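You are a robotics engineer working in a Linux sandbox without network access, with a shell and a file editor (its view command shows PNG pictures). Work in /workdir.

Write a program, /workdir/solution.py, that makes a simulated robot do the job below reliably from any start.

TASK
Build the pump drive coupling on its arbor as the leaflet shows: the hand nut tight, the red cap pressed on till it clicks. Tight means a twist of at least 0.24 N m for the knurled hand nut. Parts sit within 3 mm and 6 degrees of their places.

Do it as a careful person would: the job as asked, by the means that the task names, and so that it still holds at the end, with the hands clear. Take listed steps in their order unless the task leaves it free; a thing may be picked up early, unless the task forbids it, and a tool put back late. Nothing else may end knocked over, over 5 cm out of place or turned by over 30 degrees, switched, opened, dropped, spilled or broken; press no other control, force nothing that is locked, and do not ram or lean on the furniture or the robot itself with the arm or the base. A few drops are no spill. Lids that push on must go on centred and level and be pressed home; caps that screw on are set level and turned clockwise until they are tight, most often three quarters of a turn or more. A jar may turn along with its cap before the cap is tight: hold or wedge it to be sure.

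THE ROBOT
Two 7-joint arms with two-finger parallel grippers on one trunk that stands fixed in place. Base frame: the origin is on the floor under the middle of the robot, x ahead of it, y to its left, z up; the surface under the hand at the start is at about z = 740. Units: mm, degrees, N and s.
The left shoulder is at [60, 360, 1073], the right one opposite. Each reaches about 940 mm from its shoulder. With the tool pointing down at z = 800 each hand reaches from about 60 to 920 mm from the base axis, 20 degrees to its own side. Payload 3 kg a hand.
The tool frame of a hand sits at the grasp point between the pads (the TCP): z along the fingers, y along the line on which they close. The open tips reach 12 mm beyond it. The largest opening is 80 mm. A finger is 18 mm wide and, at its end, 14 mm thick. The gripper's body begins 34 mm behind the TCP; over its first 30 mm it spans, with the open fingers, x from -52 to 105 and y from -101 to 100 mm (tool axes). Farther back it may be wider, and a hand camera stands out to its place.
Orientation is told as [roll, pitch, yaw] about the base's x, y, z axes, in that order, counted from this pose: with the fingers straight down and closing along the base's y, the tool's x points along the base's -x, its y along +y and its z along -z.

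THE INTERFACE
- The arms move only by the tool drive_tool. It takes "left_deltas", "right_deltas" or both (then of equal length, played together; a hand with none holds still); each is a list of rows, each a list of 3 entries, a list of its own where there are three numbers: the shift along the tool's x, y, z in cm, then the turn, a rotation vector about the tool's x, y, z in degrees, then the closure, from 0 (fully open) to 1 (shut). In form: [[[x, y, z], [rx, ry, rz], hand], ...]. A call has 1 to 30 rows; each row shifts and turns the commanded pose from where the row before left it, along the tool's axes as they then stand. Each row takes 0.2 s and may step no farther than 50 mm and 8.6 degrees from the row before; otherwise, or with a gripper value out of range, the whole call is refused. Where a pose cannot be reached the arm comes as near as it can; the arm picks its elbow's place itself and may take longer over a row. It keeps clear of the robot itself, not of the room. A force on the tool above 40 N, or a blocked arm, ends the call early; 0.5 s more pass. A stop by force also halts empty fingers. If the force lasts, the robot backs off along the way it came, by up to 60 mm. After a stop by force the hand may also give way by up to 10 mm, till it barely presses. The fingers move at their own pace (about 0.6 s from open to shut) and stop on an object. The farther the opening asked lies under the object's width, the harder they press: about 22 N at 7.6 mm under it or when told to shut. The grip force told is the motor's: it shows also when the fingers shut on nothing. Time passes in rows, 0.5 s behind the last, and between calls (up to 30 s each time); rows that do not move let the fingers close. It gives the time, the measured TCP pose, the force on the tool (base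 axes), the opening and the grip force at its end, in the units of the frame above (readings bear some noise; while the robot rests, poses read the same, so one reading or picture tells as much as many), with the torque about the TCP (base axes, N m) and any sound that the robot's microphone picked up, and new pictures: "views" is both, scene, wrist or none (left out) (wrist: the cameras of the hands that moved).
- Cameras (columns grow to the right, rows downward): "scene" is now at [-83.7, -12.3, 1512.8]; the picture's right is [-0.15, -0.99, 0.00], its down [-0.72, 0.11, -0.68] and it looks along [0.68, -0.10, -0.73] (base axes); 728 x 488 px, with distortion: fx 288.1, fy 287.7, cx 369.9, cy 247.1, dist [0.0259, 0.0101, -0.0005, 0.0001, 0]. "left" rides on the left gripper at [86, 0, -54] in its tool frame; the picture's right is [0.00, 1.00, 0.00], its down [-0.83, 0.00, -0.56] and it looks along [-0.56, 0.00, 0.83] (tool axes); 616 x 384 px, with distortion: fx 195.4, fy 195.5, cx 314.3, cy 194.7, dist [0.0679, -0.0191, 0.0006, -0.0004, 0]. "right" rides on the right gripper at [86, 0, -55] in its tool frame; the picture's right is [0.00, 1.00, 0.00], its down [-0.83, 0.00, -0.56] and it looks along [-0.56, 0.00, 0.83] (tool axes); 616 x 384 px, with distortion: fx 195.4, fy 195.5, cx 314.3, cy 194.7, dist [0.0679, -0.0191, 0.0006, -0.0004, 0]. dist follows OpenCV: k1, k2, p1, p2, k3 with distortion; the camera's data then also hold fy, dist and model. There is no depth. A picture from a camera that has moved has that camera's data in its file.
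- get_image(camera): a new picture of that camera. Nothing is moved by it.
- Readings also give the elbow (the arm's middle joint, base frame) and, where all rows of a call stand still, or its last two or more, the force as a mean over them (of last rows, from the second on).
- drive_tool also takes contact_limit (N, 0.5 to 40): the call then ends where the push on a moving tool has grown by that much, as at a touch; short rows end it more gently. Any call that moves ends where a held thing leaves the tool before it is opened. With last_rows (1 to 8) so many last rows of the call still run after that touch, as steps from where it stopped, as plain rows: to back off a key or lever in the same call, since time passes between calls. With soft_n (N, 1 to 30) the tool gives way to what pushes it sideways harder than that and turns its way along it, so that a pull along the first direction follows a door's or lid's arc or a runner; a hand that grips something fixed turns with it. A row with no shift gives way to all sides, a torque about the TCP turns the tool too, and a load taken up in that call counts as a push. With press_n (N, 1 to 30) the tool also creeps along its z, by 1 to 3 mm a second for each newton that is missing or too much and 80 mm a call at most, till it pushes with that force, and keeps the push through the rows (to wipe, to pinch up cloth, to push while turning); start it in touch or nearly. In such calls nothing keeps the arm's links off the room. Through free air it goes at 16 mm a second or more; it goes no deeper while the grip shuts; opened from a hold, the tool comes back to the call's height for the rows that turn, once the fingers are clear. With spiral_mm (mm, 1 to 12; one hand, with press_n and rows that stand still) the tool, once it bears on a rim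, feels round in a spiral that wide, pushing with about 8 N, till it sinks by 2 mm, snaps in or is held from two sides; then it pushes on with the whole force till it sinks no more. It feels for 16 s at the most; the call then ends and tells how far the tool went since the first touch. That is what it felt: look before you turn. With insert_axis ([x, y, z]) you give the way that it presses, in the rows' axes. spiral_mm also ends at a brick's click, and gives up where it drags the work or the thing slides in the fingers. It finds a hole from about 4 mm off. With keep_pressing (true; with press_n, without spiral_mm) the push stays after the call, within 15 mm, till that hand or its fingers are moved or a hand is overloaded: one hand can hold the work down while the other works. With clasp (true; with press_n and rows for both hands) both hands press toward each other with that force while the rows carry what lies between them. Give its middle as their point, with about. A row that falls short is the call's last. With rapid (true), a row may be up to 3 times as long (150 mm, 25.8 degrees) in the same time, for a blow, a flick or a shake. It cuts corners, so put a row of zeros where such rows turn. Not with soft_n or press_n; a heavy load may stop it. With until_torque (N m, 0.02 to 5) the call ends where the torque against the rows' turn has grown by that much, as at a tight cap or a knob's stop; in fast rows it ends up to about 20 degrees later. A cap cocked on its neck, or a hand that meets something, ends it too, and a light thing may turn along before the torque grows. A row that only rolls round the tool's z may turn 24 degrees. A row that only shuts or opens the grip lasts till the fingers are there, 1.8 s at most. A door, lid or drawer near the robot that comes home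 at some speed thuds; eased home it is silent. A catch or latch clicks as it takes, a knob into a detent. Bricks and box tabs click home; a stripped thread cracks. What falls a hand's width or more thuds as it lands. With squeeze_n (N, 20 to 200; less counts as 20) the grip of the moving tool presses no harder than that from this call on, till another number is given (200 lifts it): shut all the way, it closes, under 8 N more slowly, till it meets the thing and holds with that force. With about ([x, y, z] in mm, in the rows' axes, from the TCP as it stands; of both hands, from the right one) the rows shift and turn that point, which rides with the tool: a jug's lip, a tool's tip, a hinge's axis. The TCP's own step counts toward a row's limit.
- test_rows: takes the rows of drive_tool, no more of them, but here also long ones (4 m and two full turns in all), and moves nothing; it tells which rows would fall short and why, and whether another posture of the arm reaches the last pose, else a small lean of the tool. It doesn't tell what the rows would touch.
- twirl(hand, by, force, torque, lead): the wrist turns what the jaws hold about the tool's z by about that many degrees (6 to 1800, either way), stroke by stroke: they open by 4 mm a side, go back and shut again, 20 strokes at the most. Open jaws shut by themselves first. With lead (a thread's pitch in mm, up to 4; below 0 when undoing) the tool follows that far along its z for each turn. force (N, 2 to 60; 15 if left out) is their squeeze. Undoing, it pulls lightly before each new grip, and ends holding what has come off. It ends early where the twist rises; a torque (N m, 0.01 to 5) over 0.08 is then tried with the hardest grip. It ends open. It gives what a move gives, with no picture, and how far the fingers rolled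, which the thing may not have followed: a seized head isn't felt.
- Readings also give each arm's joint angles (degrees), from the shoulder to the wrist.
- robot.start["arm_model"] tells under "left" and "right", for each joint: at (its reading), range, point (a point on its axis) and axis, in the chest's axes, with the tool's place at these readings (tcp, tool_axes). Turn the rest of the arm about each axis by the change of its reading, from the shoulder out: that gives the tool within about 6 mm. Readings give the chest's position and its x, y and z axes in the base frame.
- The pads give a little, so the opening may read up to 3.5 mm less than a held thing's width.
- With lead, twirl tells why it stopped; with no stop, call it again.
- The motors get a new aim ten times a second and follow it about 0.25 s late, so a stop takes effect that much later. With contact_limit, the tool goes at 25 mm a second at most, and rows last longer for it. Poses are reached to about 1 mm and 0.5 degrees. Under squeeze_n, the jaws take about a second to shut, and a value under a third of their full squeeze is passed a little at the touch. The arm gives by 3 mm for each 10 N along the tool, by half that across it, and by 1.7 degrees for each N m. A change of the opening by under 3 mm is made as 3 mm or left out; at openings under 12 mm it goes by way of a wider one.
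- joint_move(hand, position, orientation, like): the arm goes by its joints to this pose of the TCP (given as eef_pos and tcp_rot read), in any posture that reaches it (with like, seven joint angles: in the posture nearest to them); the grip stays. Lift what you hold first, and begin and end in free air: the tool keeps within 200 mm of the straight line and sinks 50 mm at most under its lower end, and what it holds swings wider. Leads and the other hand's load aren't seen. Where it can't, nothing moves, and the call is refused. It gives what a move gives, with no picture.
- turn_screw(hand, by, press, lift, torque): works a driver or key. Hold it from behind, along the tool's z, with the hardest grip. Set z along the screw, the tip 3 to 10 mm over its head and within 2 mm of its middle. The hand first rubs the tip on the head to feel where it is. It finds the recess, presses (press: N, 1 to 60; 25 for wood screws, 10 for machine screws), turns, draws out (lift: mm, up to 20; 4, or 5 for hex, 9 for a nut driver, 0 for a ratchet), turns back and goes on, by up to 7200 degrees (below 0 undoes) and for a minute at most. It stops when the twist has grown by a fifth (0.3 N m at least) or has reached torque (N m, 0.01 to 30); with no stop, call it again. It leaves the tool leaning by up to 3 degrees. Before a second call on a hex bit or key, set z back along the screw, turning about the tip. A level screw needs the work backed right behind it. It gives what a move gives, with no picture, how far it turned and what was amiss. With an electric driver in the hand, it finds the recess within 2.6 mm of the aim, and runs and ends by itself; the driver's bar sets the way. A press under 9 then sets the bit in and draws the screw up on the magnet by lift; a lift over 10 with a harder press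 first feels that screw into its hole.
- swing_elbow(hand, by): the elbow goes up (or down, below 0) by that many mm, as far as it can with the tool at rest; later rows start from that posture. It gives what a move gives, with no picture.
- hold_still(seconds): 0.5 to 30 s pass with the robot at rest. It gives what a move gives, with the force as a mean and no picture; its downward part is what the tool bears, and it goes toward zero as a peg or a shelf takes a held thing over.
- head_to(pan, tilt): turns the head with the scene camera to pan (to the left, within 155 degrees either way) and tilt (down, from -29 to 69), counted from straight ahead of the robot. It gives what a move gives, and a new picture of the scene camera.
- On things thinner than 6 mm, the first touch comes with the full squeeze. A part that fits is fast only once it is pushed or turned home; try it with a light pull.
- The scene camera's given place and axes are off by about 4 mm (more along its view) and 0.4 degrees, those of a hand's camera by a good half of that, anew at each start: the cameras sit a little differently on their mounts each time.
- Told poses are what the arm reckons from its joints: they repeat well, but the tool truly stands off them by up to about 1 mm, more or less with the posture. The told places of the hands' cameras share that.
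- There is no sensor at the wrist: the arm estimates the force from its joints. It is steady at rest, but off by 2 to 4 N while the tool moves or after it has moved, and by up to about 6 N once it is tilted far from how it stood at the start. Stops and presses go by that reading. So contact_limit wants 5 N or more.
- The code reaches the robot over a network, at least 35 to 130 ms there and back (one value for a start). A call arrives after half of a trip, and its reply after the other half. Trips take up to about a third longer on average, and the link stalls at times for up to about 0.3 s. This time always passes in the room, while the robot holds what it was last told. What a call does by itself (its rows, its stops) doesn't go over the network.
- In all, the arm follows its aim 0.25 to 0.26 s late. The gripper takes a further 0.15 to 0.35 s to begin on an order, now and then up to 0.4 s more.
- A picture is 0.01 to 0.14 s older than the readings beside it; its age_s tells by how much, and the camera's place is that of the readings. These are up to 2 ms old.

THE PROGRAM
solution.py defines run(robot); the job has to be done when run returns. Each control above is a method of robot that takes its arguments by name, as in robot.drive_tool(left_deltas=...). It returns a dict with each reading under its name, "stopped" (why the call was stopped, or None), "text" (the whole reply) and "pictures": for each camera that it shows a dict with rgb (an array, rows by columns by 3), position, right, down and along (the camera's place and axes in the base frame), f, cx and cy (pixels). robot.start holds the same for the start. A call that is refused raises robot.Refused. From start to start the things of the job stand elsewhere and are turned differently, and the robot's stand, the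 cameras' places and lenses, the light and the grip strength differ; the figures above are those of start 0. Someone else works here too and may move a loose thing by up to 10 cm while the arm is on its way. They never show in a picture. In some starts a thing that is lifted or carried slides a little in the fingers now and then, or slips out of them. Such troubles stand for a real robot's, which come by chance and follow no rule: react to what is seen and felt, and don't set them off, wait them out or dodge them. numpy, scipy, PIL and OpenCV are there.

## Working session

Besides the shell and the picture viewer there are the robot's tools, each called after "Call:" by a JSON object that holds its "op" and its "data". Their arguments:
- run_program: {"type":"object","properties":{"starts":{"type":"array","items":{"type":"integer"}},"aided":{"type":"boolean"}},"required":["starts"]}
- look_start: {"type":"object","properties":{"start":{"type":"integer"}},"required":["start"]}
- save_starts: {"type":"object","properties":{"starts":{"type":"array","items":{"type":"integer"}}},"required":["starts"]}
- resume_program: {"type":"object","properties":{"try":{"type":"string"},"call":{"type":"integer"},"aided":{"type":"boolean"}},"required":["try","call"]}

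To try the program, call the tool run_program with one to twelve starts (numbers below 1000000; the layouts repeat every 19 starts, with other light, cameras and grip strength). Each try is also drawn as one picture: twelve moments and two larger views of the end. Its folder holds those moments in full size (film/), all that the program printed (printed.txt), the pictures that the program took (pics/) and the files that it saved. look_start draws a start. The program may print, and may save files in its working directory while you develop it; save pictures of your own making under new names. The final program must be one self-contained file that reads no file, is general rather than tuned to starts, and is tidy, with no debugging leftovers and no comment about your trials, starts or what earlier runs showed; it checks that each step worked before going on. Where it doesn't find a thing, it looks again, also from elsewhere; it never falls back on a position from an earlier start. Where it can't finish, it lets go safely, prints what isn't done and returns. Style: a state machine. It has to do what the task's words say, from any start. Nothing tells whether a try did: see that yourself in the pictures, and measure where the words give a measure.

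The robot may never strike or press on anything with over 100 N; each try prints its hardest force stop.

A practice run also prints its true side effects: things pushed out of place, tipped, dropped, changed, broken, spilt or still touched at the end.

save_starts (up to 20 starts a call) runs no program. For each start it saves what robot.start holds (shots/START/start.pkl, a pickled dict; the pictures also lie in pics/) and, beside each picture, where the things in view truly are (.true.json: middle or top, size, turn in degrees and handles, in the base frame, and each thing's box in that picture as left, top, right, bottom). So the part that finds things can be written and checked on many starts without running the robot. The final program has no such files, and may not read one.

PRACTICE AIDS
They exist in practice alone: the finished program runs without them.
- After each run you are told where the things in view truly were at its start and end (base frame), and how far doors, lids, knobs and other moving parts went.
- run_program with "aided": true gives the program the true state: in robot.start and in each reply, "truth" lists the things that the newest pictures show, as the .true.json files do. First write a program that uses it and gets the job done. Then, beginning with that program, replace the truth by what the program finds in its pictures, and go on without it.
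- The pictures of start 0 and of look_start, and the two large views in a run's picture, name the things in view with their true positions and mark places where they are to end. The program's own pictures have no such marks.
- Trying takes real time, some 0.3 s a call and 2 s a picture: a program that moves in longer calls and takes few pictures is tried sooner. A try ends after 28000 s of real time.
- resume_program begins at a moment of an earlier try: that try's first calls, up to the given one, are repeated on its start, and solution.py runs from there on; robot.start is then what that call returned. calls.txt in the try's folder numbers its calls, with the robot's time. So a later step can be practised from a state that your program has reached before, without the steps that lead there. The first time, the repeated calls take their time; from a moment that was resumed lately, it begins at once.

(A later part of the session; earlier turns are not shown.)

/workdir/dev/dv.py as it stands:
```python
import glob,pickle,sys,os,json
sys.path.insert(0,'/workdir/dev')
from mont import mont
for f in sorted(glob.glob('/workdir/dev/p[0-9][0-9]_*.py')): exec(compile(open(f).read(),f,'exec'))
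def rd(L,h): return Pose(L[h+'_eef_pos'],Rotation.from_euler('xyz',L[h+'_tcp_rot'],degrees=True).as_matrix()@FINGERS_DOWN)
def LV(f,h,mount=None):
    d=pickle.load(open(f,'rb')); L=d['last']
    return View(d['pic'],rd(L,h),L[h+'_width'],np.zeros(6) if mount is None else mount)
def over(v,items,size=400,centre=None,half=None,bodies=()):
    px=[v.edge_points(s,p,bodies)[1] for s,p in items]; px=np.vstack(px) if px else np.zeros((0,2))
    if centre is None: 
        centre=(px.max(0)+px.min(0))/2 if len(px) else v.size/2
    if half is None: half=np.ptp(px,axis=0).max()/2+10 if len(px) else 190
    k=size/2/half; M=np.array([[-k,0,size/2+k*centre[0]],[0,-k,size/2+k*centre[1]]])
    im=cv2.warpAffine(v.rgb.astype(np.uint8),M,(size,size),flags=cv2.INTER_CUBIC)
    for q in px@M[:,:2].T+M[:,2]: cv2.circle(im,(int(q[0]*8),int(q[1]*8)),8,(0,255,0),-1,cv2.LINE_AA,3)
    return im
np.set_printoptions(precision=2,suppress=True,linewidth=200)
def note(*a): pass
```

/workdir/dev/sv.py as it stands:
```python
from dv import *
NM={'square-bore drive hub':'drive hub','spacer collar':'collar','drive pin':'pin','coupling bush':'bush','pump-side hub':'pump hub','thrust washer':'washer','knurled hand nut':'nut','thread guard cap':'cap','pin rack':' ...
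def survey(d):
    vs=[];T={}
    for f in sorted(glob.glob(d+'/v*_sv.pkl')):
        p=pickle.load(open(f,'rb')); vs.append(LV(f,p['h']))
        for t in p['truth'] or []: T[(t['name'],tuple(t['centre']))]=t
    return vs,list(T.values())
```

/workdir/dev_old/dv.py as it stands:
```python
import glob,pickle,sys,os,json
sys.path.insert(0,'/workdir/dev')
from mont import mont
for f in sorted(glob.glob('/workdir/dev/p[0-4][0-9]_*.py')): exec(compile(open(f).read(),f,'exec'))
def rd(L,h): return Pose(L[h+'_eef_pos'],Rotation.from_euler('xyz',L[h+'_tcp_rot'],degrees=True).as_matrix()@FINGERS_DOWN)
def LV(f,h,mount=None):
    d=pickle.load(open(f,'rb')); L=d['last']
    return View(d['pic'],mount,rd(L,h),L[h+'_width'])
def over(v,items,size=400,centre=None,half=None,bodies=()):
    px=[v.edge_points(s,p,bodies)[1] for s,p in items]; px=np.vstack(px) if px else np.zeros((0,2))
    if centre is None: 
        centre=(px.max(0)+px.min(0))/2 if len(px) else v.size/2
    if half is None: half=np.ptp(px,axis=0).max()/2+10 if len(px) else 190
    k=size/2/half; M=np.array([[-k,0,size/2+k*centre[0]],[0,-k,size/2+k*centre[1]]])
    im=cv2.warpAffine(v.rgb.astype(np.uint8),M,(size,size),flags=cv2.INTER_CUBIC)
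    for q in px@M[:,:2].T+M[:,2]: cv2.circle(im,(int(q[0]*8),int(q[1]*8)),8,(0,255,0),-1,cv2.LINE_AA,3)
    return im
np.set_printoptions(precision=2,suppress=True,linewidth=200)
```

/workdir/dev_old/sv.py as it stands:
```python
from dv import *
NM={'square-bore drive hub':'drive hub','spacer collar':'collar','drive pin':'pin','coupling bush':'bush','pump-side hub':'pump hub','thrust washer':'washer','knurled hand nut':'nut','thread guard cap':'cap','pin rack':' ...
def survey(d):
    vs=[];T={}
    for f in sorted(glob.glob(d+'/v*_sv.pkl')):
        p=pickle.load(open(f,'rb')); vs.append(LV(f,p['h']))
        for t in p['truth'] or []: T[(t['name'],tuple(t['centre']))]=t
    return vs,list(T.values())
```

```bash
cd /workdir; cat dev/p60*.py dev/dbg.py dev/ed.py
```

```text
# ---------------------------------------------------------------- planning

TRAVEL = 930.0
HAND = np.vstack([solid.skin(8) for solid in (
    Solid((23, 102), -60, -34), Solid((27, 102), -80, -60), Solid((32, 102), -105, -80),
    Solid((13.5, 14), -88, -48, (-38.5, 0)), Solid((15, 22), -75, -34, (90, 0)),
    Solid((25, 8), -80, -68, (55, 0)))] + [Solid(55, -280, -105).skin(20)])
WRIST = Solid(58, -130, 130).skin(25)
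EYE = np.array([86.0, 0.0, -54.0])
ELBOW_ROOM = 80.0
DETOUR = 40.0


class Thing(Body):
    """Something that was found on the bench or put on the arbor."""

    def __init__(self, kind, pose, support=1.0, margin=2.0):
        super().__init__(kind.solids, pose, margin)
        self.kind, self.support = kind, support

    @property
    def lean(self):
        return lean_of(self.pose)

    @property
    def centre(self):
        return self.kind.middle(self.pose)


def finger_depth(tilt):
    """How far the fingers reach below the TCP."""
    return 12 * np.cos(np.radians(tilt)) + 9 * abs(np.sin(np.radians(tilt)))


@functools.lru_cache(maxsize=None)
def finger_points(widths):
    return np.vstack([solid.skin(7) for width in widths for solid in fingers(width)])


def room_at(arm, aim, widths, bodies):
    """The room that the hand and wrist have at this aim, with the fingers at these openings."""
    pose, wrist = aim.pose, arm.wrist(aim)
    points = np.vstack([pose.out(HAND), wrist.out(WRIST)])
    return min(points[:, 2].min() - BENCH - 4,
               clearance(np.vstack([points, pose.out(finger_points(widths))]), bodies))


def room_above(arm, aim, widths, bodies):
    """The least room on the straight way down to this aim."""
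    room = room_at(arm, aim, widths, bodies)
    for rise in (30, 70, 120):
        if room > 0 and aim.p[2] + rise < TRAVEL + 20:
            room = min(room, room_at(arm, aim.raised(rise), widths, bodies))
    return room


def crowding(room):
    return np.inf if room <= 0 else 30 / (room + 1.5) - 30 / 21.5


def route(arm, start, end, bodies):
    """Aims that lead from start to end past the tall bodies; where needed, the hand draws back to turn."""
    def gates(aim):
        inward = np.r_[420, 200 * arm.side, aim.p[2]] - aim.p
        return [(0, aim)] + [(pull, aim.shifted(min(pull, norm(way)) * way / (norm(way) + 1e-6)))
                             for pull in (70, 150, 280) for way in (inward, inward * [1, 0, 0])]

    def leg_is_clear(a, b):
        count = int(max(norm(b.p - a.p) / 30, abs(b.yaw - a.yaw) / 15, abs(b.tilt - a.tilt) / 15)) + 1
        steps = [a.toward(b, k / count) for k in range(1, count)]
        return all(arm.strain(aim) < np.inf and room_at(arm, aim, (80,), bodies) > 0 for aim in steps)

    firsts = [(pull, gate) for pull, gate in gates(start) if leg_is_clear(start, gate)]
    lasts = [(pull, gate) for pull, gate in gates(end) if leg_is_clear(end, gate)]
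    for (early, first), (late, last) in sorted(itertools.product(firsts, lasts), key=lambda two: two[0][0] + two[1][0]):
        if leg_is_clear(first, last):
            return [first] * (early > 0) + [last] * (late > 0) + [end]
    return None


def centred(held, kind):
    """A part's pose in the tool's frame, square between the pads as they set it, and foot first if it flips."""
    axis = held.R[:, 2]
    square = turn(np.degrees(np.cross(axis, axis * [1, 0, 1]))) @ held.R
    held = Pose(kind.middle(held) * [1, 0, 1] - kind.height / 2 * square[:, 2], square)
    return kind.reversed(held) if kind.flips and axis[2] > 0 else held


class Grasp:
    """A way to take a part: the arm, the hand's yaw and tilt, and how wide the jaws open.

    tip: how high above the part's underside the fingers end; along: how far from the middle of a lying part.
    aside: how far the part is off the middle of the jaws, which then draw it in.
    """

    def __init__(self, arm, part, yaw, tilt, opening, tip, along=0.0, aside=0.0):
        self.arm, self.part, self.yaw, self.tilt = arm, part, yaw, tilt
        self.opening, self.tip, self.along, self.aside = opening, tip, along, aside

    @property
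    def aim(self):
        part, axis, (cosine, sine, _) = self.part, self.part.pose.R[:, 2], flat(self.tilt)
        yaw = self.yaw + (wrap(heading(axis) - self.yaw, 180) if part.lean == 90 else 0)
        rise = self.tip + finger_depth(self.tilt) - part.kind.depth(part.lean)
        behind = np.sign(sine) * max(0.0, 12 * abs(sine) - 9 * cosine)
        return Aim(part.centre + self.along * axis + rise * UP + behind * flat(yaw) + self.aside * flat(yaw + 90),
                   yaw, self.tilt)

    @property
    def held(self):
        """The part's pose in the tool's frame."""
        return centred(self.aim.pose.inverse() * self.part.pose, self.part.kind)

    def room(self, bodies):
        grip = self.part.kind.grip
        widths = (grip, (grip + self.opening) / 2, self.opening) if self.aside else (grip, self.opening)
        return room_above(self.arm, self.aim, widths, bodies)


def grasps(arms, part, fine):
    """The grasps of a part that are in reach, each with its cost; fine adds those for tight corners."""
    kind = part.kind
    if part.lean == 90:
        yaws = wrap(heading(part.pose.R[:, 2])) + np.array([-360, -180, 0, 180, 360])
        holds = [(10 * abs(share), 1.5, share * kind.height) for share in (0, -0.2, 0.2, -0.35, 0.35)]
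    else:
        yaws = range(-270, 271, 5 if fine else 10)
        floor = BENCH + 0.5 - part.centre[2] + kind.height / 2
        holds = [(7 * k, tip, 0.0) for k, tip in enumerate(kind.tips) if tip > floor]
    tilts = (-22, -8, 8, 22, 38, 45, 49, 53) if fine else (-15, 0, 15, 30, 45, 52)
    jaws = [(0, 22, 0), (4, 12, 0)] + fine * [(10, 8, 0), (12, 32, -11), (12, 32, 11), (16, 58, -24), (16, 58, 24)]
    for tilt, arm, yaw, (hold_cost, tip, along) in itertools.product(tilts, arms, yaws, holds):
        aim = Grasp(arm, part, yaw, tilt, 0, tip, along).aim
        cost = hold_cost + 0.16 * abs(tilt) + 7 * (tilt < 0) + 4 * (tilt > 50) + arm.strain(aim)
        if cost < np.inf and arm.strain(aim.at_height(TRAVEL)) < np.inf:
            for jaw_cost, spare, aside in jaws:
                if kind.grip + spare <= 81:
                    yield cost + jaw_cost, Grasp(arm, part, yaw, tilt, min(kind.grip + spare, 80), tip, along, aside)


class Put:
    """A way to set a held part on a place: the hand's yaw, how far above the place it lets go, and the part's lean."""

    def __init__(self, place, yaw, drop=0.0, lean=0.0):
        self.place, self.yaw, self.drop, self.lean = place, yaw, drop, lean

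    def aim(self, held, rise=0.0):
        """The aim at which the part's foot is so far above its place."""
        tilt = np.degrees(np.arctan2(held.R[0, 2], -held.R[2, 2]))
        tilt -= np.sign(tilt) * self.lean
        return Aim(self.place.p + rise * UP - attitude(self.yaw, tilt) @ held.p, self.yaw, tilt)


def put_room(arm, kind, held, put, bodies):
    return room_above(arm, put.aim(held, put.drop), (kind.grip + 10,), bodies)


def ranked_puts(arm, kind, held, places, bodies):
    """Yields the ways to set a held part on one of its places, with their costs. Far places are filled first."""
    def options():
        for place in places:
            level = Put(place, 0.0).aim(held).pose * held
            first = (place.yaw - level.yaw) % kind.period if kind.period else 0
            for yaw in np.arange(first - 270, 271, kind.period or 15):
                cost = 0.2 * (max(other.p[0] for other in places) - place.p[0]) + arm.strain(Put(place, yaw).aim(held))
                for drop in np.unique(np.round(kind.fall * np.array([0, 0.5, 1]))):
                    yield cost + 0.25 * drop, Put(place, yaw, drop)

    def blindness(put):
        hover = put.aim(held, kind.hover).pose
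        watched = np.vstack([(hover * held).out(kind.inner), put.place.out(kind.inner * [1, 1, 0] + kind.height * UP)])
        near = [body for body in bodies if body.distance(put.place.p[None])[0] < 40]
        return 12 * hidden(watched, hover.out(EYE), near, 2.0).mean()

    if abs(Put(places[0], 0.0).aim(held).tilt) < 80:
        yield from cheapest_first(options(), lambda put: crowding(put_room(arm, kind, held, put, bodies)), blindness)


def bench_put(kind, held, lean, spot, yaw):
    """The way to set a held part down on the bench as it lay; one that stood on its head is tipped over."""
    lean = min(lean, 115)
    place = Pose(spot + (kind.depth(lean) - flat(lean)[0] * kind.height / 2) * UP)
    return Put(place, yaw, lean=lean)


def ranked_grasps(arms, part, places, bodies):
    """Yields the grasps of a part with their costs, which count what it takes to get it home from there."""
    kind, known = part.kind, {}

    def onward(grasp):
        held = grasp.held
        key = grasp.arm, grasp.tip, grasp.along, tuple(np.round(held.R[:, :2 if kind.period else 0], 2).flat), \
            tuple(np.round(held.R[:, 2], 2))
        if key not in known:
            by_bench = -22 <= bench_put(kind, held, part.lean, UP, 0).aim(held).tilt <= 53
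            known[key] = min(next(ranked_puts(grasp.arm, kind, held, places, bodies), [np.inf])[0],
                             DETOUR if by_bench else np.inf)
        return known[key]

    def tier(fine):
        if fine:
            yield DETOUR, None
        options = ((cost + DETOUR * fine, grasp) for cost, grasp in grasps(arms, part, fine))
        yield from cheapest_first(options, onward, lambda grasp: crowding(grasp.room(bodies)))

    return (two for two in heapq.merge(tier(False), tier(True), key=lambda two: two[0]) if two[1])
import pickle,builtins
def log(*a): builtins.print(*a,file=open('log.txt','a'))
np.set_printoptions(precision=2,suppress=True,linewidth=200)
NM={'square-bore drive hub':'drive hub','spacer collar':'collar','drive pin':'pin','coupling bush':'bush','pump-side hub':'pump hub','thrust washer':'washer','knurled hand nut':'nut','thread guard cap':'cap'}
class Spy:
    def __init__(s,r): s._r=r; s.n=0; s.start=r.start; s.Refused=r.Refused; s.last=r.start; s.tag=''; s.note={}; s.seen={}
    def __getattr__(s,k):
        f=getattr(s._r,k)
        def g(**a):
            r=f(**a); s.n+=1
            if k=='get_image':
                pickle.dump(dict(pic=r['pictures'][a['camera']],last={x:y for x,y in s.last.items() if x!='pictures'},truth=r.get('truth'),h=a['camera'],**s.note),open(f"v{s.n:03d}_{a['camera'][0]}_{s.tag}.pkl",'wb'))
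                log(f'   pic {s.n}')
                s.truth=r.get('truth')
                for t in s.truth or []: s.seen[t['name'],tuple(t['centre'])]=t
            elif k=='test_rows':
                if 'every row is in reach' not in r['text']: log('   TEST',r['text'][:150].replace('would fall short',''))
            else:
                s.last=r
                if 'thud' in r['text'] or 'left the tool' in r['text']: s.seen={}; log('   DROP at',r['left_eef_pos'],r['right_eef_pos'])
                extra=[l for l in r['text'].split('\n') if not l.startswith(('left','right','chest','head','time_s','truth','stops so far'))]
                if extra: log(f'   [{s.n}]',' | '.join(extra)[:330].replace('the force on the tool','F').replace("the commanded pose now lies on the row's line, as far along as the tool got",'..'))
            return r
        return g
def show(a,tag=''):
    print(f'[{a.robot.n}]',tag,a.pose.p,'rot',rotvec(a.pose.R@a.aim.pose.R.T),'F',a.force,'T',a.torque,'w',a.width,a.reply[a.name+'_finger_force'])

NM.update({'pin rack':'pin rack','washer stand':'washer stand','coupling leaflet':'leaflet'})
def note(*a):
    log(*[np.round(x,2) if isinstance(x,(float,np.ndarray)) else x for x in a])
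def dbg_truth(job,pose,kind=None):
    kind=kind or job.kind; T=[t for t in getattr(job.robot,'truth',None) or [] if NM.get(t['name'])==kind.name]
    if not T: return ''
    c=pose.out([0,0,kind.height/2]); t=min(T,key=lambda t:norm(t['centre']-c))
    return f"err {np.round(c-t['centre'],1)} tilt {t['tilt']}"+(f" yaw {wrap(pose.yaw-t['yaw']-90,kind.period):.1f}" if kind.period else '')
def dbg_stock(job):
    keep=getattr(job.robot,'truth',None); job.robot.truth=list(job.robot.seen.values())
    for t in job.tall[:1]+job.holders+job.loose: note('   stock',t.kind.name,t.pose.p,round(t.pose.yaw),t.support,dbg_truth(job,t.pose,t.kind))
    for t in job.robot.truth:
        if t['tilt']>5: note('   TILTED',t)
    job.robot.seen={}; job.robot.truth=keep
def sub(f,*pairs):
    f='/workdir/dev/'+f; s=open(f).read()
    for a,b in zip(pairs[::2],pairs[1::2]):
        assert a in s,(f,a)
        s=s.replace(a,b)
    open(f,'w').write(s)
def between(f,a,b,new):
    f='/workdir/dev/'+f; s=open(f).read(); i=s.index(a); j=s.index(b,i)
    open(f,'w').write(s[:i]+new+s[j:])
```

```bash
cd /workdir; cat dev/p70*.py
```

```text
# ---------------------------------------------------------------- the job

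THREAD_PITCH = 1.75
NUT_HOME = 96.0
NUT_TWIST = 0.28
LOOKOUTS = [(470, 330), (710, 330), (710, 90), (470, 90)]


class Stuck(Exception):
    """The job can't go on."""


class Job:
    """A state machine: each state does one step, checks it and returns the next state."""

    def __init__(self, robot):
        self.robot = robot
        self.arms = [Arm(robot, "left"), Arm(robot, "right")]
        self.arbor = None
        self.tall, self.holders, self.loose, self.stack = [], [], [], []
        self.grasp = self.held = self.put = None
        self.tries = collections.Counter()

    def run(self):
        state = self.find_arbor
        try:
            while state:
                note('STATE', state.__name__, self.kind and self.kind.name, self.arm.reply['time_s'])  # DBG
                state = state()
        except (Stuck, self.robot.Refused) as reason:
            self.give_up(reason)

    # ---- what is known

    @property
    def kind(self):
        """The kind of part that comes next."""
        return ORDER[len(self.stack)] if len(self.stack) < len(ORDER) else None

    def bodies(self, but=None):
        return [body for body in [self.arbor] + self.stack + self.tall + self.holders + self.loose if body is not but]

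    def host(self):
        """The thing that takes the next part."""
        if self.kind is PIN:
            return self.stack[0]
        return self.stack[-4] if self.kind is BUSH else self.arbor

    def place(self):
        """The pose that the next part has when it is home."""
        host = self.host()
        spot, yaw = host.pose.p, self.arbor.pose.yaw
        if self.kind is PIN:
            spot = host.pose.out([*HOLES[len(self.stack) - ORDER.index(PIN)], 0])
        elif self.kind is PUMP_HUB:
            yaw += np.mean([wrap(heading(bush.pose.p - spot) - yaw - HOLE_ANGLES[0], 90) for bush in self.stack[-4:]])
        return upright(spot[0], spot[1], self.arbor.pose.p[2] + self.kind.seat, yaw)

    def attempt(self, what, most):
        """Counts a try at a step of the present part, and gives the number of those before it."""
        self.tries[what, len(self.stack)] += 1
        if self.tries[what, len(self.stack)] > most:
            raise Stuck(f"{most} tries to {what} failed")
        return self.tries[what, len(self.stack)] - 1

    def shift_arbor(self, pose):
        change = pose * self.arbor.pose.inverse()
        for thing in [self.arbor] + self.stack:
            thing.pose = change * thing.pose
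        self.arm.arbor = pose

    def register(self, view, part):
        """Moves the arbor and all on it to where this view shows them."""
        start = upright(*self.arbor.pose.p[:2], BENCH, self.arbor.pose.yaw)
        fit = fit_model([view], ARBOR.solids, start, [3, 3, 0.5, 0, 0, 0.3], self.bodies(self.arbor) + [part],
                        (7, 5, 3, 2, 1.5, 1.5))
        note('  register', fit.pose.p - self.arbor.pose.p, fit.support, fit.count)  # DBG
        if fit.support > 0.45 and fit.count > 40:
            self.shift_arbor(fit.pose)

    # ---- moving about

    def way_to(self, arm, aim):
        """Aims from where the hand is, up, across and down to this aim; None if there is no way."""
        start, end = (point.at_height(max(point.p[2], TRAVEL)) for point in (arm.aim, aim))
        across = route(arm, start, end, self.tall)
        return across and [start] + across + [aim]

    def use(self, arm):
        """Makes this the working arm, and takes the other one out of its way."""
        if arm is not self.arm:
            if norm(self.arm.aim.p - self.arm.home.p) > 1:
                self.go(self.arm, self.arm.home)
            self.arm = arm
            if arm.arbor:
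                self.shift_arbor(arm.arbor)

    def go(self, arm, aim):
        """Takes a hand to an aim through free air."""
        self.use(arm)
        way = self.way_to(arm, aim)
        if not way:
            raise Stuck("the hand has no free way")
        return arm.move(*way, rest=2)

    def look_round(self, round_number):
        """Pictures of the bench from both hands; each round takes them from other places."""
        shift, yaw = [(0, 0), (-45, 20), (-20, -20), (-70, 0)][round_number % 4]
        views = []
        for arm in sorted(self.arms, key=lambda arm: arm is not self.arm):
            arm.closure = 0.0
            for x, y in LOOKOUTS:
                self.go(arm, Aim([x + shift, (y + shift / 2) * arm.side, 950], yaw * arm.side))
                views.append(arm.look())
        return views

    # ---- states: finding things

    def find_arbor(self):
        round_number = self.attempt("find the arbor and the leaflet", 3)
        for arm in self.arms:
            arm.move(arm.home)
        views = self.look_round(round_number)
        fits = find(views, ARBOR, (400, 900, -400, 400), turned(-90, 90, 15))
        if not fits or fits[0].support < 0.25:
            return self.find_arbor
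        self.arbor = Thing(ARBOR, fits[0].pose, margin=1)
        x, y, _ = self.arbor.pose.p
        fits = find(views, LEAFLET, (x + 90, x + 330, y - 280, y + 280), turned(-12, 13, 3), [self.arbor])
        if not fits:
            return self.find_arbor
        leaflet = Thing(LEAFLET, fits[0].pose, margin=12)
        self.tall = [leaflet] + find_walls(views, self.arbor.pose.p, [self.arbor, leaflet])
        self.views = views
        return self.calibrate

    def calibrate(self):
        """Corrects each hand's camera by looking at the bare arbor from three sides."""
        self.attempt("calibrate the cameras", 3)
        for arm in sorted(self.arms, key=lambda arm: arm is not self.arm):
            above, views = self.arbor.pose.p + (ARBOR_TIP + 38) * UP, []
            for yaw in (0, 90, 180):
                aim = Aim(above, -arm.side * yaw)
                arm.move(aim, rest=2) if views else self.go(arm, aim)
                views.append(arm.look())
            fit = fit_model(views, ARBOR.solids, self.arbor.pose, [10, 10, 0.7, 0, 0, 3],
                            reaches=(9, 7, 5, 3, 2, 1.5, 1.5), mount_slack=[3, 3, 3, 0.3, 0.3, 0.3])
            note('  calib', fit.pose.p, fit.pose.yaw, fit.support, fit.mount)  # DBG
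            if fit.support < 0.4:
                return self.calibrate
            arm.mount = fit.mount
            self.shift_arbor(fit.pose)
            for view in self.views:
                if view.white is arm.white:
                    view.correct(arm.mount)
            self.views += views[:1]
        leaflet = self.tall[0]
        leaflet.pose = fit_model(self.views, LEAFLET.solids, leaflet.pose, bench_slack(LEAFLET, 10)).pose
        return self.take_stock

    def survey(self):
        self.robot.seen = {}; self.robot.tag = 'sv'  # DBG
        self.views = self.look_round(1 + self.attempt("find the part", 8))
        return self.take_stock

    def take_stock(self):
        """Finds the loose parts and their holders in the newest round of pictures."""
        self.holders, self.loose = [], []
        y = self.arbor.pose.p[1]
        area = (280, 1020, y - 600, y + 540)
        wanted = collections.Counter(ORDER[len(self.stack):])

        def search(kind, height=0.0, where=area):
            rests = turned(0, 180, 15) if kind.period == 180 else turned(0, 1, 1, height)
            tries = 3 + wanted[kind] + 4 * (kind is PIN)
            return [Thing(kind, fit.pose, fit.support) for fit in find(self.views, kind, where, rests, self.bodies(), tries)
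                    if fit.support > 0.2]

        self.holders += search(RACK)[:1]
        for kind in (DRIVE_HUB, PUMP_HUB, BUSH, CAP):
            if wanted[kind]:
                self.loose += search(kind)[:wanted[kind]]
        pairs = [pair for pair in itertools.product(*[search(kind) for kind in (COLLAR, NUT) if wanted[kind]])
                 if len(pair) < 2 or norm(pair[0].pose.p - pair[1].pose.p) > NUT.radius]
        self.loose += max(pairs, key=lambda pair: sum(thing.support for thing in pair), default=[])
        if wanted[WASHER]:
            for washer in search(WASHER, STAND.height)[:1]:
                self.loose.append(washer)
                self.holders.append(Thing(STAND, fit_stand(self.views, washer), margin=0.5))
        if wanted[PIN]:
            self.loose += search(PIN)[:wanted[PIN]]
        self.fresh = True
        dbg_stock(self); self.robot.tag = ''  # DBG
        return self.choose

    # ---- states: taking a part

    def choose(self):
        """Picks the part to take next and the way to take it."""
        if self.kind is None:
            return self.finish

        def ranked(part):
            for cost, grasp in ranked_grasps(self.arms, part, self.place(), self.bodies(part)):
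                yield cost + 20 * max(0.0, 0.6 - part.support), grasp

        options = heapq.merge(*[ranked(part) for part in self.loose if part.kind is self.kind], key=lambda two: two[0])
        for cost, self.grasp in itertools.islice(options, 25):
            self.use(self.grasp.arm)
            way = self.way_to(self.arm, self.grasp.aim)
            if way and self.arm.reaches(way):
                break
        else:
            return self.survey
        note('  grasp', self.grasp.arm.name, self.grasp.aim.p, self.grasp.yaw, self.grasp.tilt, self.grasp.opening, cost, self.arm.reply[self.arm.name + '_elbow'])  # DBG
        return self.approach

    def approach(self):
        """Looks at the part and its neighbours from above, then at the part from close by."""
        grasp, part, arm = self.grasp, self.grasp.part, self.grasp.arm
        arm.closure = 0.0
        self.go(arm, grasp.aim.at_height(TRAVEL))
        view = arm.look()
        for thing in self.loose + self.holders:
            if norm(thing.pose.p - part.pose.p) < 240:
                fit = examine([view], thing.kind, thing.pose, self.bodies(thing))
                note('   nb', thing.kind.name, fit.pose.p - thing.pose.p, round(fit.support, 2), fit.count)  # DBG
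                if fit.count >= 12 and fit.support < 0.15 and not self.fresh:
                    return self.survey
        self.fresh = False
        arm.closure = 1 - grasp.opening / 80
        arm.move(grasp.aim.raised(35), rest=2)
        view = arm.look()
        fit = examine([view], part.kind, part.pose, self.bodies(part))
        note('  close', fit.pose.p - part.pose.p, fit.pose.yaw, fit.support, fit.count, dbg_truth(self, fit.pose))  # DBG
        if fit.support < 0.4:
            return self.survey
        part.pose = fit.pose
        return self.grip

    def grip(self):
        grasp, part, arm = self.grasp, self.grasp.part, self.grasp.arm
        self.attempt("grip the part", 8)
        if arm.move(grasp.aim.raised(25), grasp.aim, step=10, contact_limit=8):
            return self.survey
        self.held = centred(arm.pose.inverse() * part.pose, part.kind)
        arm.open_to(0)
        note('  width', arm.width, 'held', self.held.p)  # DBG
        if not self.holding():
            arm.open_to(grasp.opening)
            return self.survey
        self.loose.remove(part)
        return self.carry

    def holding(self):
        return abs(self.arm.width - self.kind.grip + 1) < 4

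    def carry(self):
        arm = self.arm
        self.put = best_put(arm, self.kind, self.held, self.place(), self.bodies())[1]
        if not self.put:
            raise Stuck("the hand has no room at the part's place")
        note('  put', self.put.yaw, self.put.drop)  # DBG
        arm.move(arm.aim.raised(20), step=10, free=False)
        if self.holding():
            self.go(arm, self.put.aim(self.held).at_height(TRAVEL))
        return self.align if self.holding() else self.lost

    def lost(self):
        self.attempt("keep hold of the part", 6)
        self.held = None
        return self.survey

    # ---- states: putting it on

    def align(self):
        """Holds the part just over its place and measures both in one picture."""
        arm, kind = self.arm, self.kind
        self.attempt("set the part on its place", 8)
        hover = min(kind.hover, self.rise() + 8)
        arm.move(self.put.aim(self.held, hover), step=10, rest=2, contact_limit=8)
        if not self.holding():
            return self.lost
        self.robot.note = dict(kind=kind.name, held=(self.held.p, self.held.R), mount=arm.mount, white=arm.white, world=[(b.kind.name, b.pose.p, b.pose.R) for b in [self.arbor] + self.stack]); self.robot.tag = 'align'  # DBG
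        view = arm.look()
        self.robot.note = dict(mount=arm.mount, white=arm.white); self.robot.tag = ''  # DBG
        self.register(view, Body(kind.solids, arm.pose * self.held))
        fit = find_in_hand(view, kind, self.held, self.bodies())
        note('  inhand', upright(0, 0, 0, arm.aim.yaw).into((arm.pose * fit.pose).p - (arm.pose * self.held).p), rotvec(fit.pose.R @ self.held.R.T)[1], fit.support, fit.count, dbg_truth(self, arm.pose * fit.pose))  # DBG
        if fit.support > 0.4:
            self.held = fit.pose
        host = self.host()
        if host is not self.arbor:
            others = self.bodies(host) + [Body(kind.solids, arm.pose * self.held)]
            fit = fit_model([view], host.kind.solids, host.pose, [0.7, 0.7, 0.2, 0, 0, 1], others, (3, 2, 1.5, 1.5))
            note('  host', fit.pose.p - host.pose.p, fit.pose.yaw - host.pose.yaw, fit.support, fit.count)  # DBG
            if fit.support > 0.4:
                host.pose = fit.pose
        self.put.place = self.place()
        if kind.period:
            self.put.yaw += wrap(self.put.place.yaw - (self.put.aim(self.held).pose * self.held).yaw, kind.period)
        arm.move(self.put.aim(self.held, self.rise()), step=10, rest=2)
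        return self.insert

    def rise(self):
        """How far the held part is above its place."""
        return (self.arm.pose * self.held).p[2] - self.put.place.p[2]

    def insert(self):
        """Lowers the part, and feels for the way where it meets something."""
        arm, put = self.arm, self.put
        felt = []
        while self.rise() > put.drop + 2.5:
            before = self.rise()
            stopped = arm.move(arm.aim.raised((put.drop or -1.5) - before), step=2.5, free=False, contact_limit=7)
            note('  down', round(self.rise(), 1), bool(stopped), arm.force, (arm.pose * self.held).p[:2] - put.place.p[:2])  # DBG
            if not self.holding():
                return self.lost
            if before - self.rise() < 1.5 and self.rise() > put.drop + 2.5:
                if felt and felt[-1] - self.rise() < 5:
                    return self.align
                felt.append(self.rise())
                arm.press(8, spiral_mm=3)
                note('  spiral', round(self.rise(), 1), arm.force, (arm.pose * self.held).p[:2] - put.place.p[:2])  # DBG
        return self.press_cap if self.kind is CAP else self.release

    def press_cap(self):
        for force in (10, 14):
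            if "snap" not in self.arm.sounds:
                self.arm.press(force)
                note('  press', self.rise(), self.arm.sounds)  # DBG
        return self.release

    def release(self):
        self.arm.open_to(self.kind.grip + 10, rest=1)
        self.arm.move(self.arm.aim.raised(40), step=10, rest=2)
        self.held = None
        return self.inspect

    def inspect(self):
        """Checks in a picture that the part sits where it belongs."""
        kind, view = self.kind, self.arm.look()
        self.register(view, Body(kind.solids, self.place()))
        place = self.place()
        fit = fit_model([view], kind.solids, place, [0.7, 0.7, 2, 0, 0, 2 * (kind.period > 0)], self.bodies())
        note('  inspect', fit.pose.p - place.p, fit.pose.yaw - place.yaw, fit.support, fit.count, dbg_truth(self, fit.pose))  # DBG
        fit = fit_model([view], kind.solids, place, [0.7, 0.7, 0, 0, 0, 2 * (kind.period > 0)], self.bodies())
        part = Thing(kind, fit.pose, margin=1)
        if kind is NUT:
            self.nut = part
            return self.screw
        self.stack.append(part)
        return self.choose

    def stroke(self, angle, **options):
        """Grips the nut, turns it clockwise and lets go; gives the angle turned."""
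        arm, nut = self.arm, self.nut
        start = Aim(nut.pose.p + (NUT.tip + finger_depth(0)) * UP,
                    heading(nut.pose.p - arm.shoulder) - 45 * arm.side + angle / 2)
        arm.closure = 1 - (NUT.grip + 14) / 80
        arm.move(start.at_height(arm.aim.p[2]), start, rest=1)
        arm.open_to(0)
        room = max(0.0, nut.pose.p[2] - self.arbor.pose.p[2] - NUT_HOME)
        arm.move(Aim(start.p - min(room, THREAD_PITCH * angle / 360) * UP, start.yaw - angle), free=False, **options)
        angle = start.yaw - arm.aim.yaw
        note('  stroke', angle, nut.pose.p[2] - BENCH, arm.width, arm.force, arm.torque)  # DBG
        pull = np.clip(0.06 * arm.force, -0.6, 0.6) * [1, 1, 0]
        nut.pose = nut.pose.shifted(pull - min(room, THREAD_PITCH * angle / 360) * UP)
        arm.open_to(NUT.grip + 14)
        return angle

    def screw(self):
        """Runs the nut down its thread."""
        while self.nut.pose.p[2] - self.arbor.pose.p[2] > NUT_HOME + 0.1:
            self.stroke(220)
        return self.tighten

    def tighten(self):
        """Turns the nut till it stands against the asked twist, and sees that it is down."""
        self.attempt("tighten the nut", 8)
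        self.stroke(150)
        tight = all(self.stroke(60, until_torque=NUT_TWIST) < 40 for _ in range(2))
        self.arm.move(self.arm.aim.raised(40), step=10, rest=2)
        view = self.arm.look()
        self.register(view, self.nut)
        fit = fit_model([view], NUT.solids, self.place().raised(NUT_HOME - NUT.seat), [0.3, 0.3, 2, 0, 0, 0], self.bodies())
        note('  nut', tight, fit.pose.p - self.arbor.pose.p, fit.support, dbg_truth(self, fit.pose))  # DBG
        if not tight:
            return self.tighten
        self.stack.append(self.nut)
        return self.choose

    # ---- the end

    def finish(self):
        self.go(self.arm, self.arm.home)
        print("The coupling is built.")

    def give_up(self, reason):
        print(f"Not done: {', '.join(kind.name for kind in ORDER[len(self.stack):])} ({reason}).")


def run(robot):
    robot = Spy(robot)  # DBG
    Job(robot).run()
```

```bash
cd /workdir; cat dev/t8.py dev/t9.py dev/rep.py dev/fs.py; ls runs
```

```text
from sv import *
import time
LAY=pickle.load(open('layouts.pkl','rb'))
KS={k.name:k for k in ORDER}; KS.update(rack=RACK,stand=STAND)
class R: start=pickle.load(open(glob.glob('../shots/*/start.pkl')[0],'rb'))
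arms=[Arm(R,'left'),Arm(R,'right')]
def world(n):
    T=LAY[n]; tr=lambda n:[t for t in T if NM.get(t['name'])==n]
    A=np.array(tr('rack')[0]['centre'])-[90,255,10]
    L=tr('leaflet')[0]; LP=upright(*L['centre'][:2],BENCH,L['yaw']+90)*Pose([-90.5,0,0])
    wall=lambda b,d: Body([Solid((500,2000),-100,1500,(500+d,0))],upright(*A[:2],BENCH,b),12)
    tall=[Thing(LEAFLET,LP,margin=LM),wall(0,395),wall(-90,625)]
    things=[Thing(KS[k],upright(*t['centre'][:2],t['foot_top_z'][0],t['yaw']+90)) for t in T for k in [NM.get(t['name'])] if k in KS]
    return A,tall,things
LM=8
def places_for(kind,A,stack):
    if kind in (PIN,BUSH): return [p for p in [Pose(A+[*h,kind.seat]) for h in HOLES] if all(norm(p.p-u.pose.p)>5 for u in stack)]
    return [Pose(A+kind.seat*UP)]
if __name__=='__main__':
  for n in range(int(sys.argv[1]),int(sys.argv[2])):
    A,tall,things=world(n); t0=time.time()
    stack=[Thing(ARBOR,Pose(A),margin=1)]; out=[]
    for kind in ORDER:
        places=places_for(kind,A,stack)
        best=next(heapq.merge(*[ranked_grasps(arms,part,places,tall+stack+[t for t in things if t is not part]) for part in things if part.kind is kind],key=lambda t:t[0]),(np.inf,None))
        pl=places[0]
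        if best[1] is None:
            out.append(f'{kind.name} NONE'); part=[t for t in things if t.kind is kind][0]; things.remove(part)
        else:
            g=best[1]; things.remove(g.part); B=tall+stack+things
            c,p=next(ranked_puts(g.arm,kind,g.held,places,B),(99,None)); r=[0]
            if p: pl=p.place; r=route(g.arm,g.aim.at_height(TRAVEL),p.aim(g.held).at_height(TRAVEL),tall)
            if best[0]>24 or not r or len(r)>1: out.append(f"{kind.name[:4]} {g.arm.name[0]}{g.tilt} y{g.yaw} t{g.tip} o{g.opening} a{g.aside} c{best[0]:.0f}/{c:.0f} r{g.room(B):.1f}"+('' if r and len(r)==1 else f' ROUTE{r and len(r)}'))
        stack.append(Thing(kind,pl if kind is not NUT else pl.raised(-10.5),margin=1))
    print(n,' | '.join(out),round(time.time()-t0),flush=True)
from t8 import *
A,tall,things=world(15); arm=arms[1]
part=min([t for t in things if t.kind is BUSH],key=lambda t:norm(t.pose.p[:2]-[946,-374]))
res=[]
for tilt in (42,45,49,53,57):
  for yaw in range(185,211,5):
    for tip in (5,9,14,18):
     for back in (0,4,8):
      for aside in (0,12,24):
        g=Grasp(arm,part,yaw,tilt,{0:33,12:57,24:80}[aside],tip,0,aside); a=g.aim.shifted(back*flat(yaw))
        st=norm(arm.wrist(a).p-arm.shoulder); roll=abs(a.yaw-heading(a.p-arm.shoulder)-45)
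        P=np.vstack([a.pose.out(HAND),arm.wrist(a).out(WRIST),a.pose.out(finger_points((23,g.opening)))])
        r=(round(float(tall[0].distance(P).min()),1),round(a.pose.out(HAND)[:,2].min()-740),tilt,yaw,tip,back,aside,round(float(st),1),round(roll))
        if st<717 and roll<163.5 and r[1]>4 and things and min(b.distance(P).min() for b in things if b is not part)>3: res.append(r)
res.sort(reverse=True)
for asd in (0,12,24):
  for back in (0,4,8): print([r for r in res if r[6]==asd and r[5]==back][:3])
import sys,glob,re
for d in sorted(glob.glob('/workdir/runs/'+sys.argv[1]+'*'),key=lambda d:int(d.split('start')[1])):
    try: L=open(d+'/log.txt').read().split('\n')
    except: continue
    out=[]; st=''; 
    for l in L:
        if l.startswith('STATE'):
            p=l.split(); st=' '.join(p[2:-1])
            if p[1] not in('find_arbor','calibrate','take_stock','choose','approach','grip','carry','align','insert','release','inspect','screw','tighten','press_cap','finish'): out.append(p[1].upper()+':'+st)
        elif 'DROP' in l: out.append(l.strip())
        elif 'TILTED' in l:
            t=eval(l.split('TILTED')[1]); out.append(f"tilted {t['name']} {t['centre']} {t['tilt']}")
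        elif l.startswith('  spiral'): out.append(f'sp:{st}>{l.split()[1]}')
        elif l.startswith('  inhand'):
            v=[float(x) for x in re.findall(r'-?\d+\.?\d*',l)]
            if abs(v[0])>4.5 or abs(v[2])>3 or abs(v[3])>2.5 or v[4]<.5 or (len(v)>8 and max(map(abs,v[6:9]))>3.5): out.append(f'[{st} '+re.sub(r' +',' ',l[9:])+']')
        elif l.startswith('  nut'): out.append('nut '+l.split()[1])
        elif 'passed its limit' in l or 'blocked' in l or 'crack' in l or 'short' in l and 'TEST' not in l: out.append('!!'+st+l[:90])
        elif l.startswith('  inspect'):
            v=[float(x) for x in re.findall(r'-?\d+\.?\d*',l)]
            if abs(v[2])>1.8 or v[4]<.5: out.append(f'[insp {st} z{v[2]} s{v[4]} n{v[5]}]')
        elif l.startswith('  close'):
            v=[float(x) for x in re.findall(r'-?\d+\.?\d*',l)]
            if v[4]<.5: out.append(f'[close {st} s{v[4]} n{v[5]}]')
    print(d.split('/')[-1],'|',' '.join(out),'|',open(d+'/printed.txt').read().strip()[-150:])
from pins import *
import time
def stock(vs,A,B,want,fallen):
    B=list(B); area=(280,1020,A[1]-600,A[1]+540); out=[]
    for kind in want:
        n=want[kind]; f=kind in fallen
        rests=[turned(kind,range(0,180,15 if kind is not PIN else 10) if lean==90 or kind.period==180 else [0],lean) for lean in (kind.leans if f else [0])]
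        if kind is WASHER: rests=[[rests[0][0].raised(12)]]
        r=find(vs,kind,free_spots(area,3 if kind.radius<40 else 6,B,f),rests,B,3+n+2*(kind is PIN))
        out.append((kind,r))
        if kind not in (COLLAR,NUT): B+=[Thing(kind,x.pose) for x in r[:n]]
    return out
if __name__=='__main__':
  for d in sorted(glob.glob('../runs/'+sys.argv[1])):
    for k,fs in list(enumerate(rounds(d)))[int(sys.argv[2]):int(sys.argv[3])]:
        vs,A,B,loose=load(d,fs); t0=time.time()
        racks=[b for b in B if getattr(b,'kind',0) is RACK]; B=[b for b in B if getattr(b,'kind',0) not in (RACK,STAND)]; loose+=racks
        want={kd:sum(t.kind is kd for t in loose) for kd in (RACK,DRIVE_HUB,PUMP_HUB,BUSH,CAP,COLLAR,NUT,WASHER,PIN)}; want={a:b for a,b in want.items() if b}
        s=[]
        for kind,r in stock(vs,A,B,want,(BUSH,CAP,PIN,COLLAR,NUT) if len(sys.argv)>4 else ()):
            T=[t.t for t in loose if t.kind is kind]; q=[]
            for j,x in enumerate(r[:want[kind]+1]):
                t=min(T,key=lambda t:norm(t['centre']-kind.middle(x.pose))); e=norm(t['centre']-kind.middle(x.pose)); ok=e<5.5 and abs(t['tilt']-lean_of(x.pose))<20
                if j<want[kind] and (not ok or x.support<.6 or t['tilt']>20): q.append(f"{'' if ok else 'BAD'}{x.support:.2f}/e{e:.0f}/l{lean_of(x.pose)}")
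                elif j>=want[kind] and x.support>.4: q.append(f'(x{x.support:.2f} l{lean_of(x.pose)})')
            if len(r)<want[kind]: q.append('MISS')
            if q: s.append(kind.name+' '+' '.join(q))
        print(d[8:],k,' | '.join(s),round(time.time()-t0),flush=True)
002_start0
003_start0
004_start0
005_start12
005_start13
005_start15
005_start4
006_start0
007_start0
008_start0
009_start0
010_start0
011_start0
012_start19
012_start20
012_start21
012_start22
012_start23
012_start24
012_start25
012_start26
012_start27
012_start28
013_start29
013_start30
013_start31
013_start32
013_start33
013_start34
013_start35
013_start36
013_start37
014_start0
015_start0
016_start0
017_start1
017_start2
017_start3
017_start4
017_start5
017_start6
018_start10
018_start11
018_start12
018_start13
018_start14
018_start16
018_start17
018_start18
018_start4
018_start7
018_start8
018_start9
019_start15
```

View /workdir/start0/pics/000_scene.png

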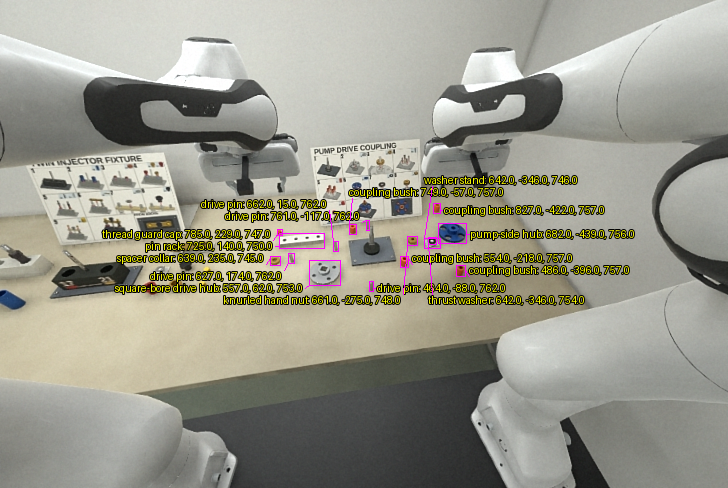

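```bash
cd /workdir/dev; cat sv.py | head -30; cat pins.py | head -40; OMP_NUM_THREADS=1 python3 -m cProfile -s tottime t8.py 3 4 2>&1 | head -30
```

```text
from dv import *
NM={'square-bore drive hub':'drive hub','spacer collar':'collar','drive pin':'pin','coupling bush':'bush','pump-side hub':'pump hub','thrust washer':'washer','knurled hand nut':'nut','thread guard cap':'cap','pin rack':'rack','washer stand':'stand','coupling leaflet':'leaflet'}
def survey(d):
    vs=[];T={}
    for f in sorted(glob.glob(d+'/v*_sv.pkl')):
        p=pickle.load(open(f,'rb')); vs.append(LV(f,p['h']))
        for t in p['truth'] or []: T[(t['name'],tuple(t['centre']))]=t
    return vs,list(T.values())
"""collect survey sets with truth -> sets.pkl (lists of files + world)"""
from sv import *
LAY=pickle.load(open('layouts.pkl','rb'))
KS={k.name:k for k in ORDER}; KS.update(rack=RACK,stand=STAND)
def rounds(d):
    fs=sorted(glob.glob(d+'/v*.pkl')); out=[]
    sv=[f for f in fs if f.endswith('_sv.pkl')]
    if not d.split('/')[-1].startswith(('012','013')): out.append(fs[:8])
    out+=[sv[k:k+8] for k in range(0,len(sv)-7,8)]
    return out
def load(d,fs):
    st=int(d.split('start')[1]); T={}; mounts={}
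    for f in sorted(glob.glob(d+'/v*.pkl')):
        if len(mounts)==2: break
        if f.endswith('align.pkl') or f.endswith('_sv.pkl'): pass
    ms=[np.array([float(x) for x in l.split('[')[-1].strip(' ]\n').split()]) for l in open(d+'/log.txt') if l.startswith('  calib')] if os.path.exists(d+'/log.txt') else []
    vs=[];white={}
    for f in fs:
        p=pickle.load(open(f,'rb')); h=p['h']; m=ms[h=='left'] if len(ms)==2 else np.zeros(6)
        v=View(p['pic'],rd(p['last'],h),p['last'][h+'_width'],m,white.get(h)); white[h]=v.white; vs.append(v)
        for t in p['truth'] or []: T[(t['name'],tuple(t['centre']))]=t
    T=list(T.values()); L=LAY[st%19]; tr=lambda n,T=L:[t for t in T if NM.get(t['name'])==n]
    A=np.array(tr('rack')[0]['centre'])-[90,255,10]
    Lf=tr('leaflet')[0]; LP=upright(*Lf['centre'][:2],BENCH,Lf['yaw']+90)*Pose([-90,0,0])
    wall=lambda b,d: Body([Solid((500,2000),-100,1500,(500+d,0))],upright(*A[:2],BENCH,b),12)
    B=[Thing(ARBOR,Pose(A),margin=1),Thing(LEAFLET,LP,margin=12),wall(0,395),wall(-90,625)]; loose=[]
    for t in T:
        k=NM.get(t['name'])
        if k not in KS: continue
        th=Thing(KS[k],upright(*t['centre'][:2],t['foot_top_z'][0],t['yaw']+90)); th.t=t
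        if k in('rack','stand') or t['foot_top_z'][0]>760: B.append(th)
        else: loose.append(th)
    return vs,A,B,loose
if __name__=='__main__':
    print(open('../runs/018_start18/log.txt').read()[:900])
3  50
         16335562 function calls (16318476 primitive calls) in 50.741 seconds

   Ordered by: internal time

   ncalls  tottime  percall  cumtime  percall filename:lineno(function)
   267069   11.651    0.000   18.611    0.000 p10_geom.py:95(distance)
    46273    9.387    0.000   31.111    0.001 p10_geom.py:185(clearance)
   297211    7.076    0.000    7.076    0.000 p10_geom.py:89(across)
   660565    3.248    0.000    3.366    0.000 p10_geom.py:52(out)
   670860    2.581    0.000    2.918    0.000 p10_geom.py:24(flat)
   121795    1.955    0.000    4.622    0.000 p50_arm.py:163(wrist)
   675386    1.357    0.000    1.357    0.000 {method 'reduce' of 'numpy.ufunc' objects}
  1954517    1.105    0.000    1.105    0.000 {built-in method numpy.array}
   250266    0.760    0.000    3.140    0.000 p10_geom.py:33(attitude)
    96482    0.742    0.000    0.760    0.000 p10_geom.py:55(into)
    68969    0.583    0.000    1.607    0.000 p60_plan.py:147(aim)
    15071    0.514    0.000    1.010    0.000 p10_geom.py:106(blocks)
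    42141    0.484    0.000    2.639    0.000 p60_plan.py:100(aim)
   198067    0.454    0.000    0.807    0.000 _linalg.py:2623(norm)
    95750    0.360    0.000    0.616    0.000 shape_base.py:220(vstack)
    46273    0.314    0.000   37.094    0.001 p60_plan.py:40(room_at)
    82072    0.296    0.000   20.397    0.000 p10_geom.py:180(distance)
    96189    0.279    0.000    3.073    0.000 p60_plan.py:160(options)
    85187    0.267    0.000    0.798    0.000 p40_find.py:101(lean_of)
    75522    0.257    0.000    3.569    0.000 p50_arm.py:172(strain)
    46357    0.220    0.000    0.220    0.000 {method 'copy' of 'numpy.ndarray' objects}
    31864    0.209    0.000    0.299    0.000 _arraysetops_impl.py:348(_unique1d)
   451324    0.201    0.000    0.940    0.000 {method 'any' of 'numpy.ndarray' objects}
   198067    0.190    0.000    1.023    0.000 p10_geom.py:29(norm)
```

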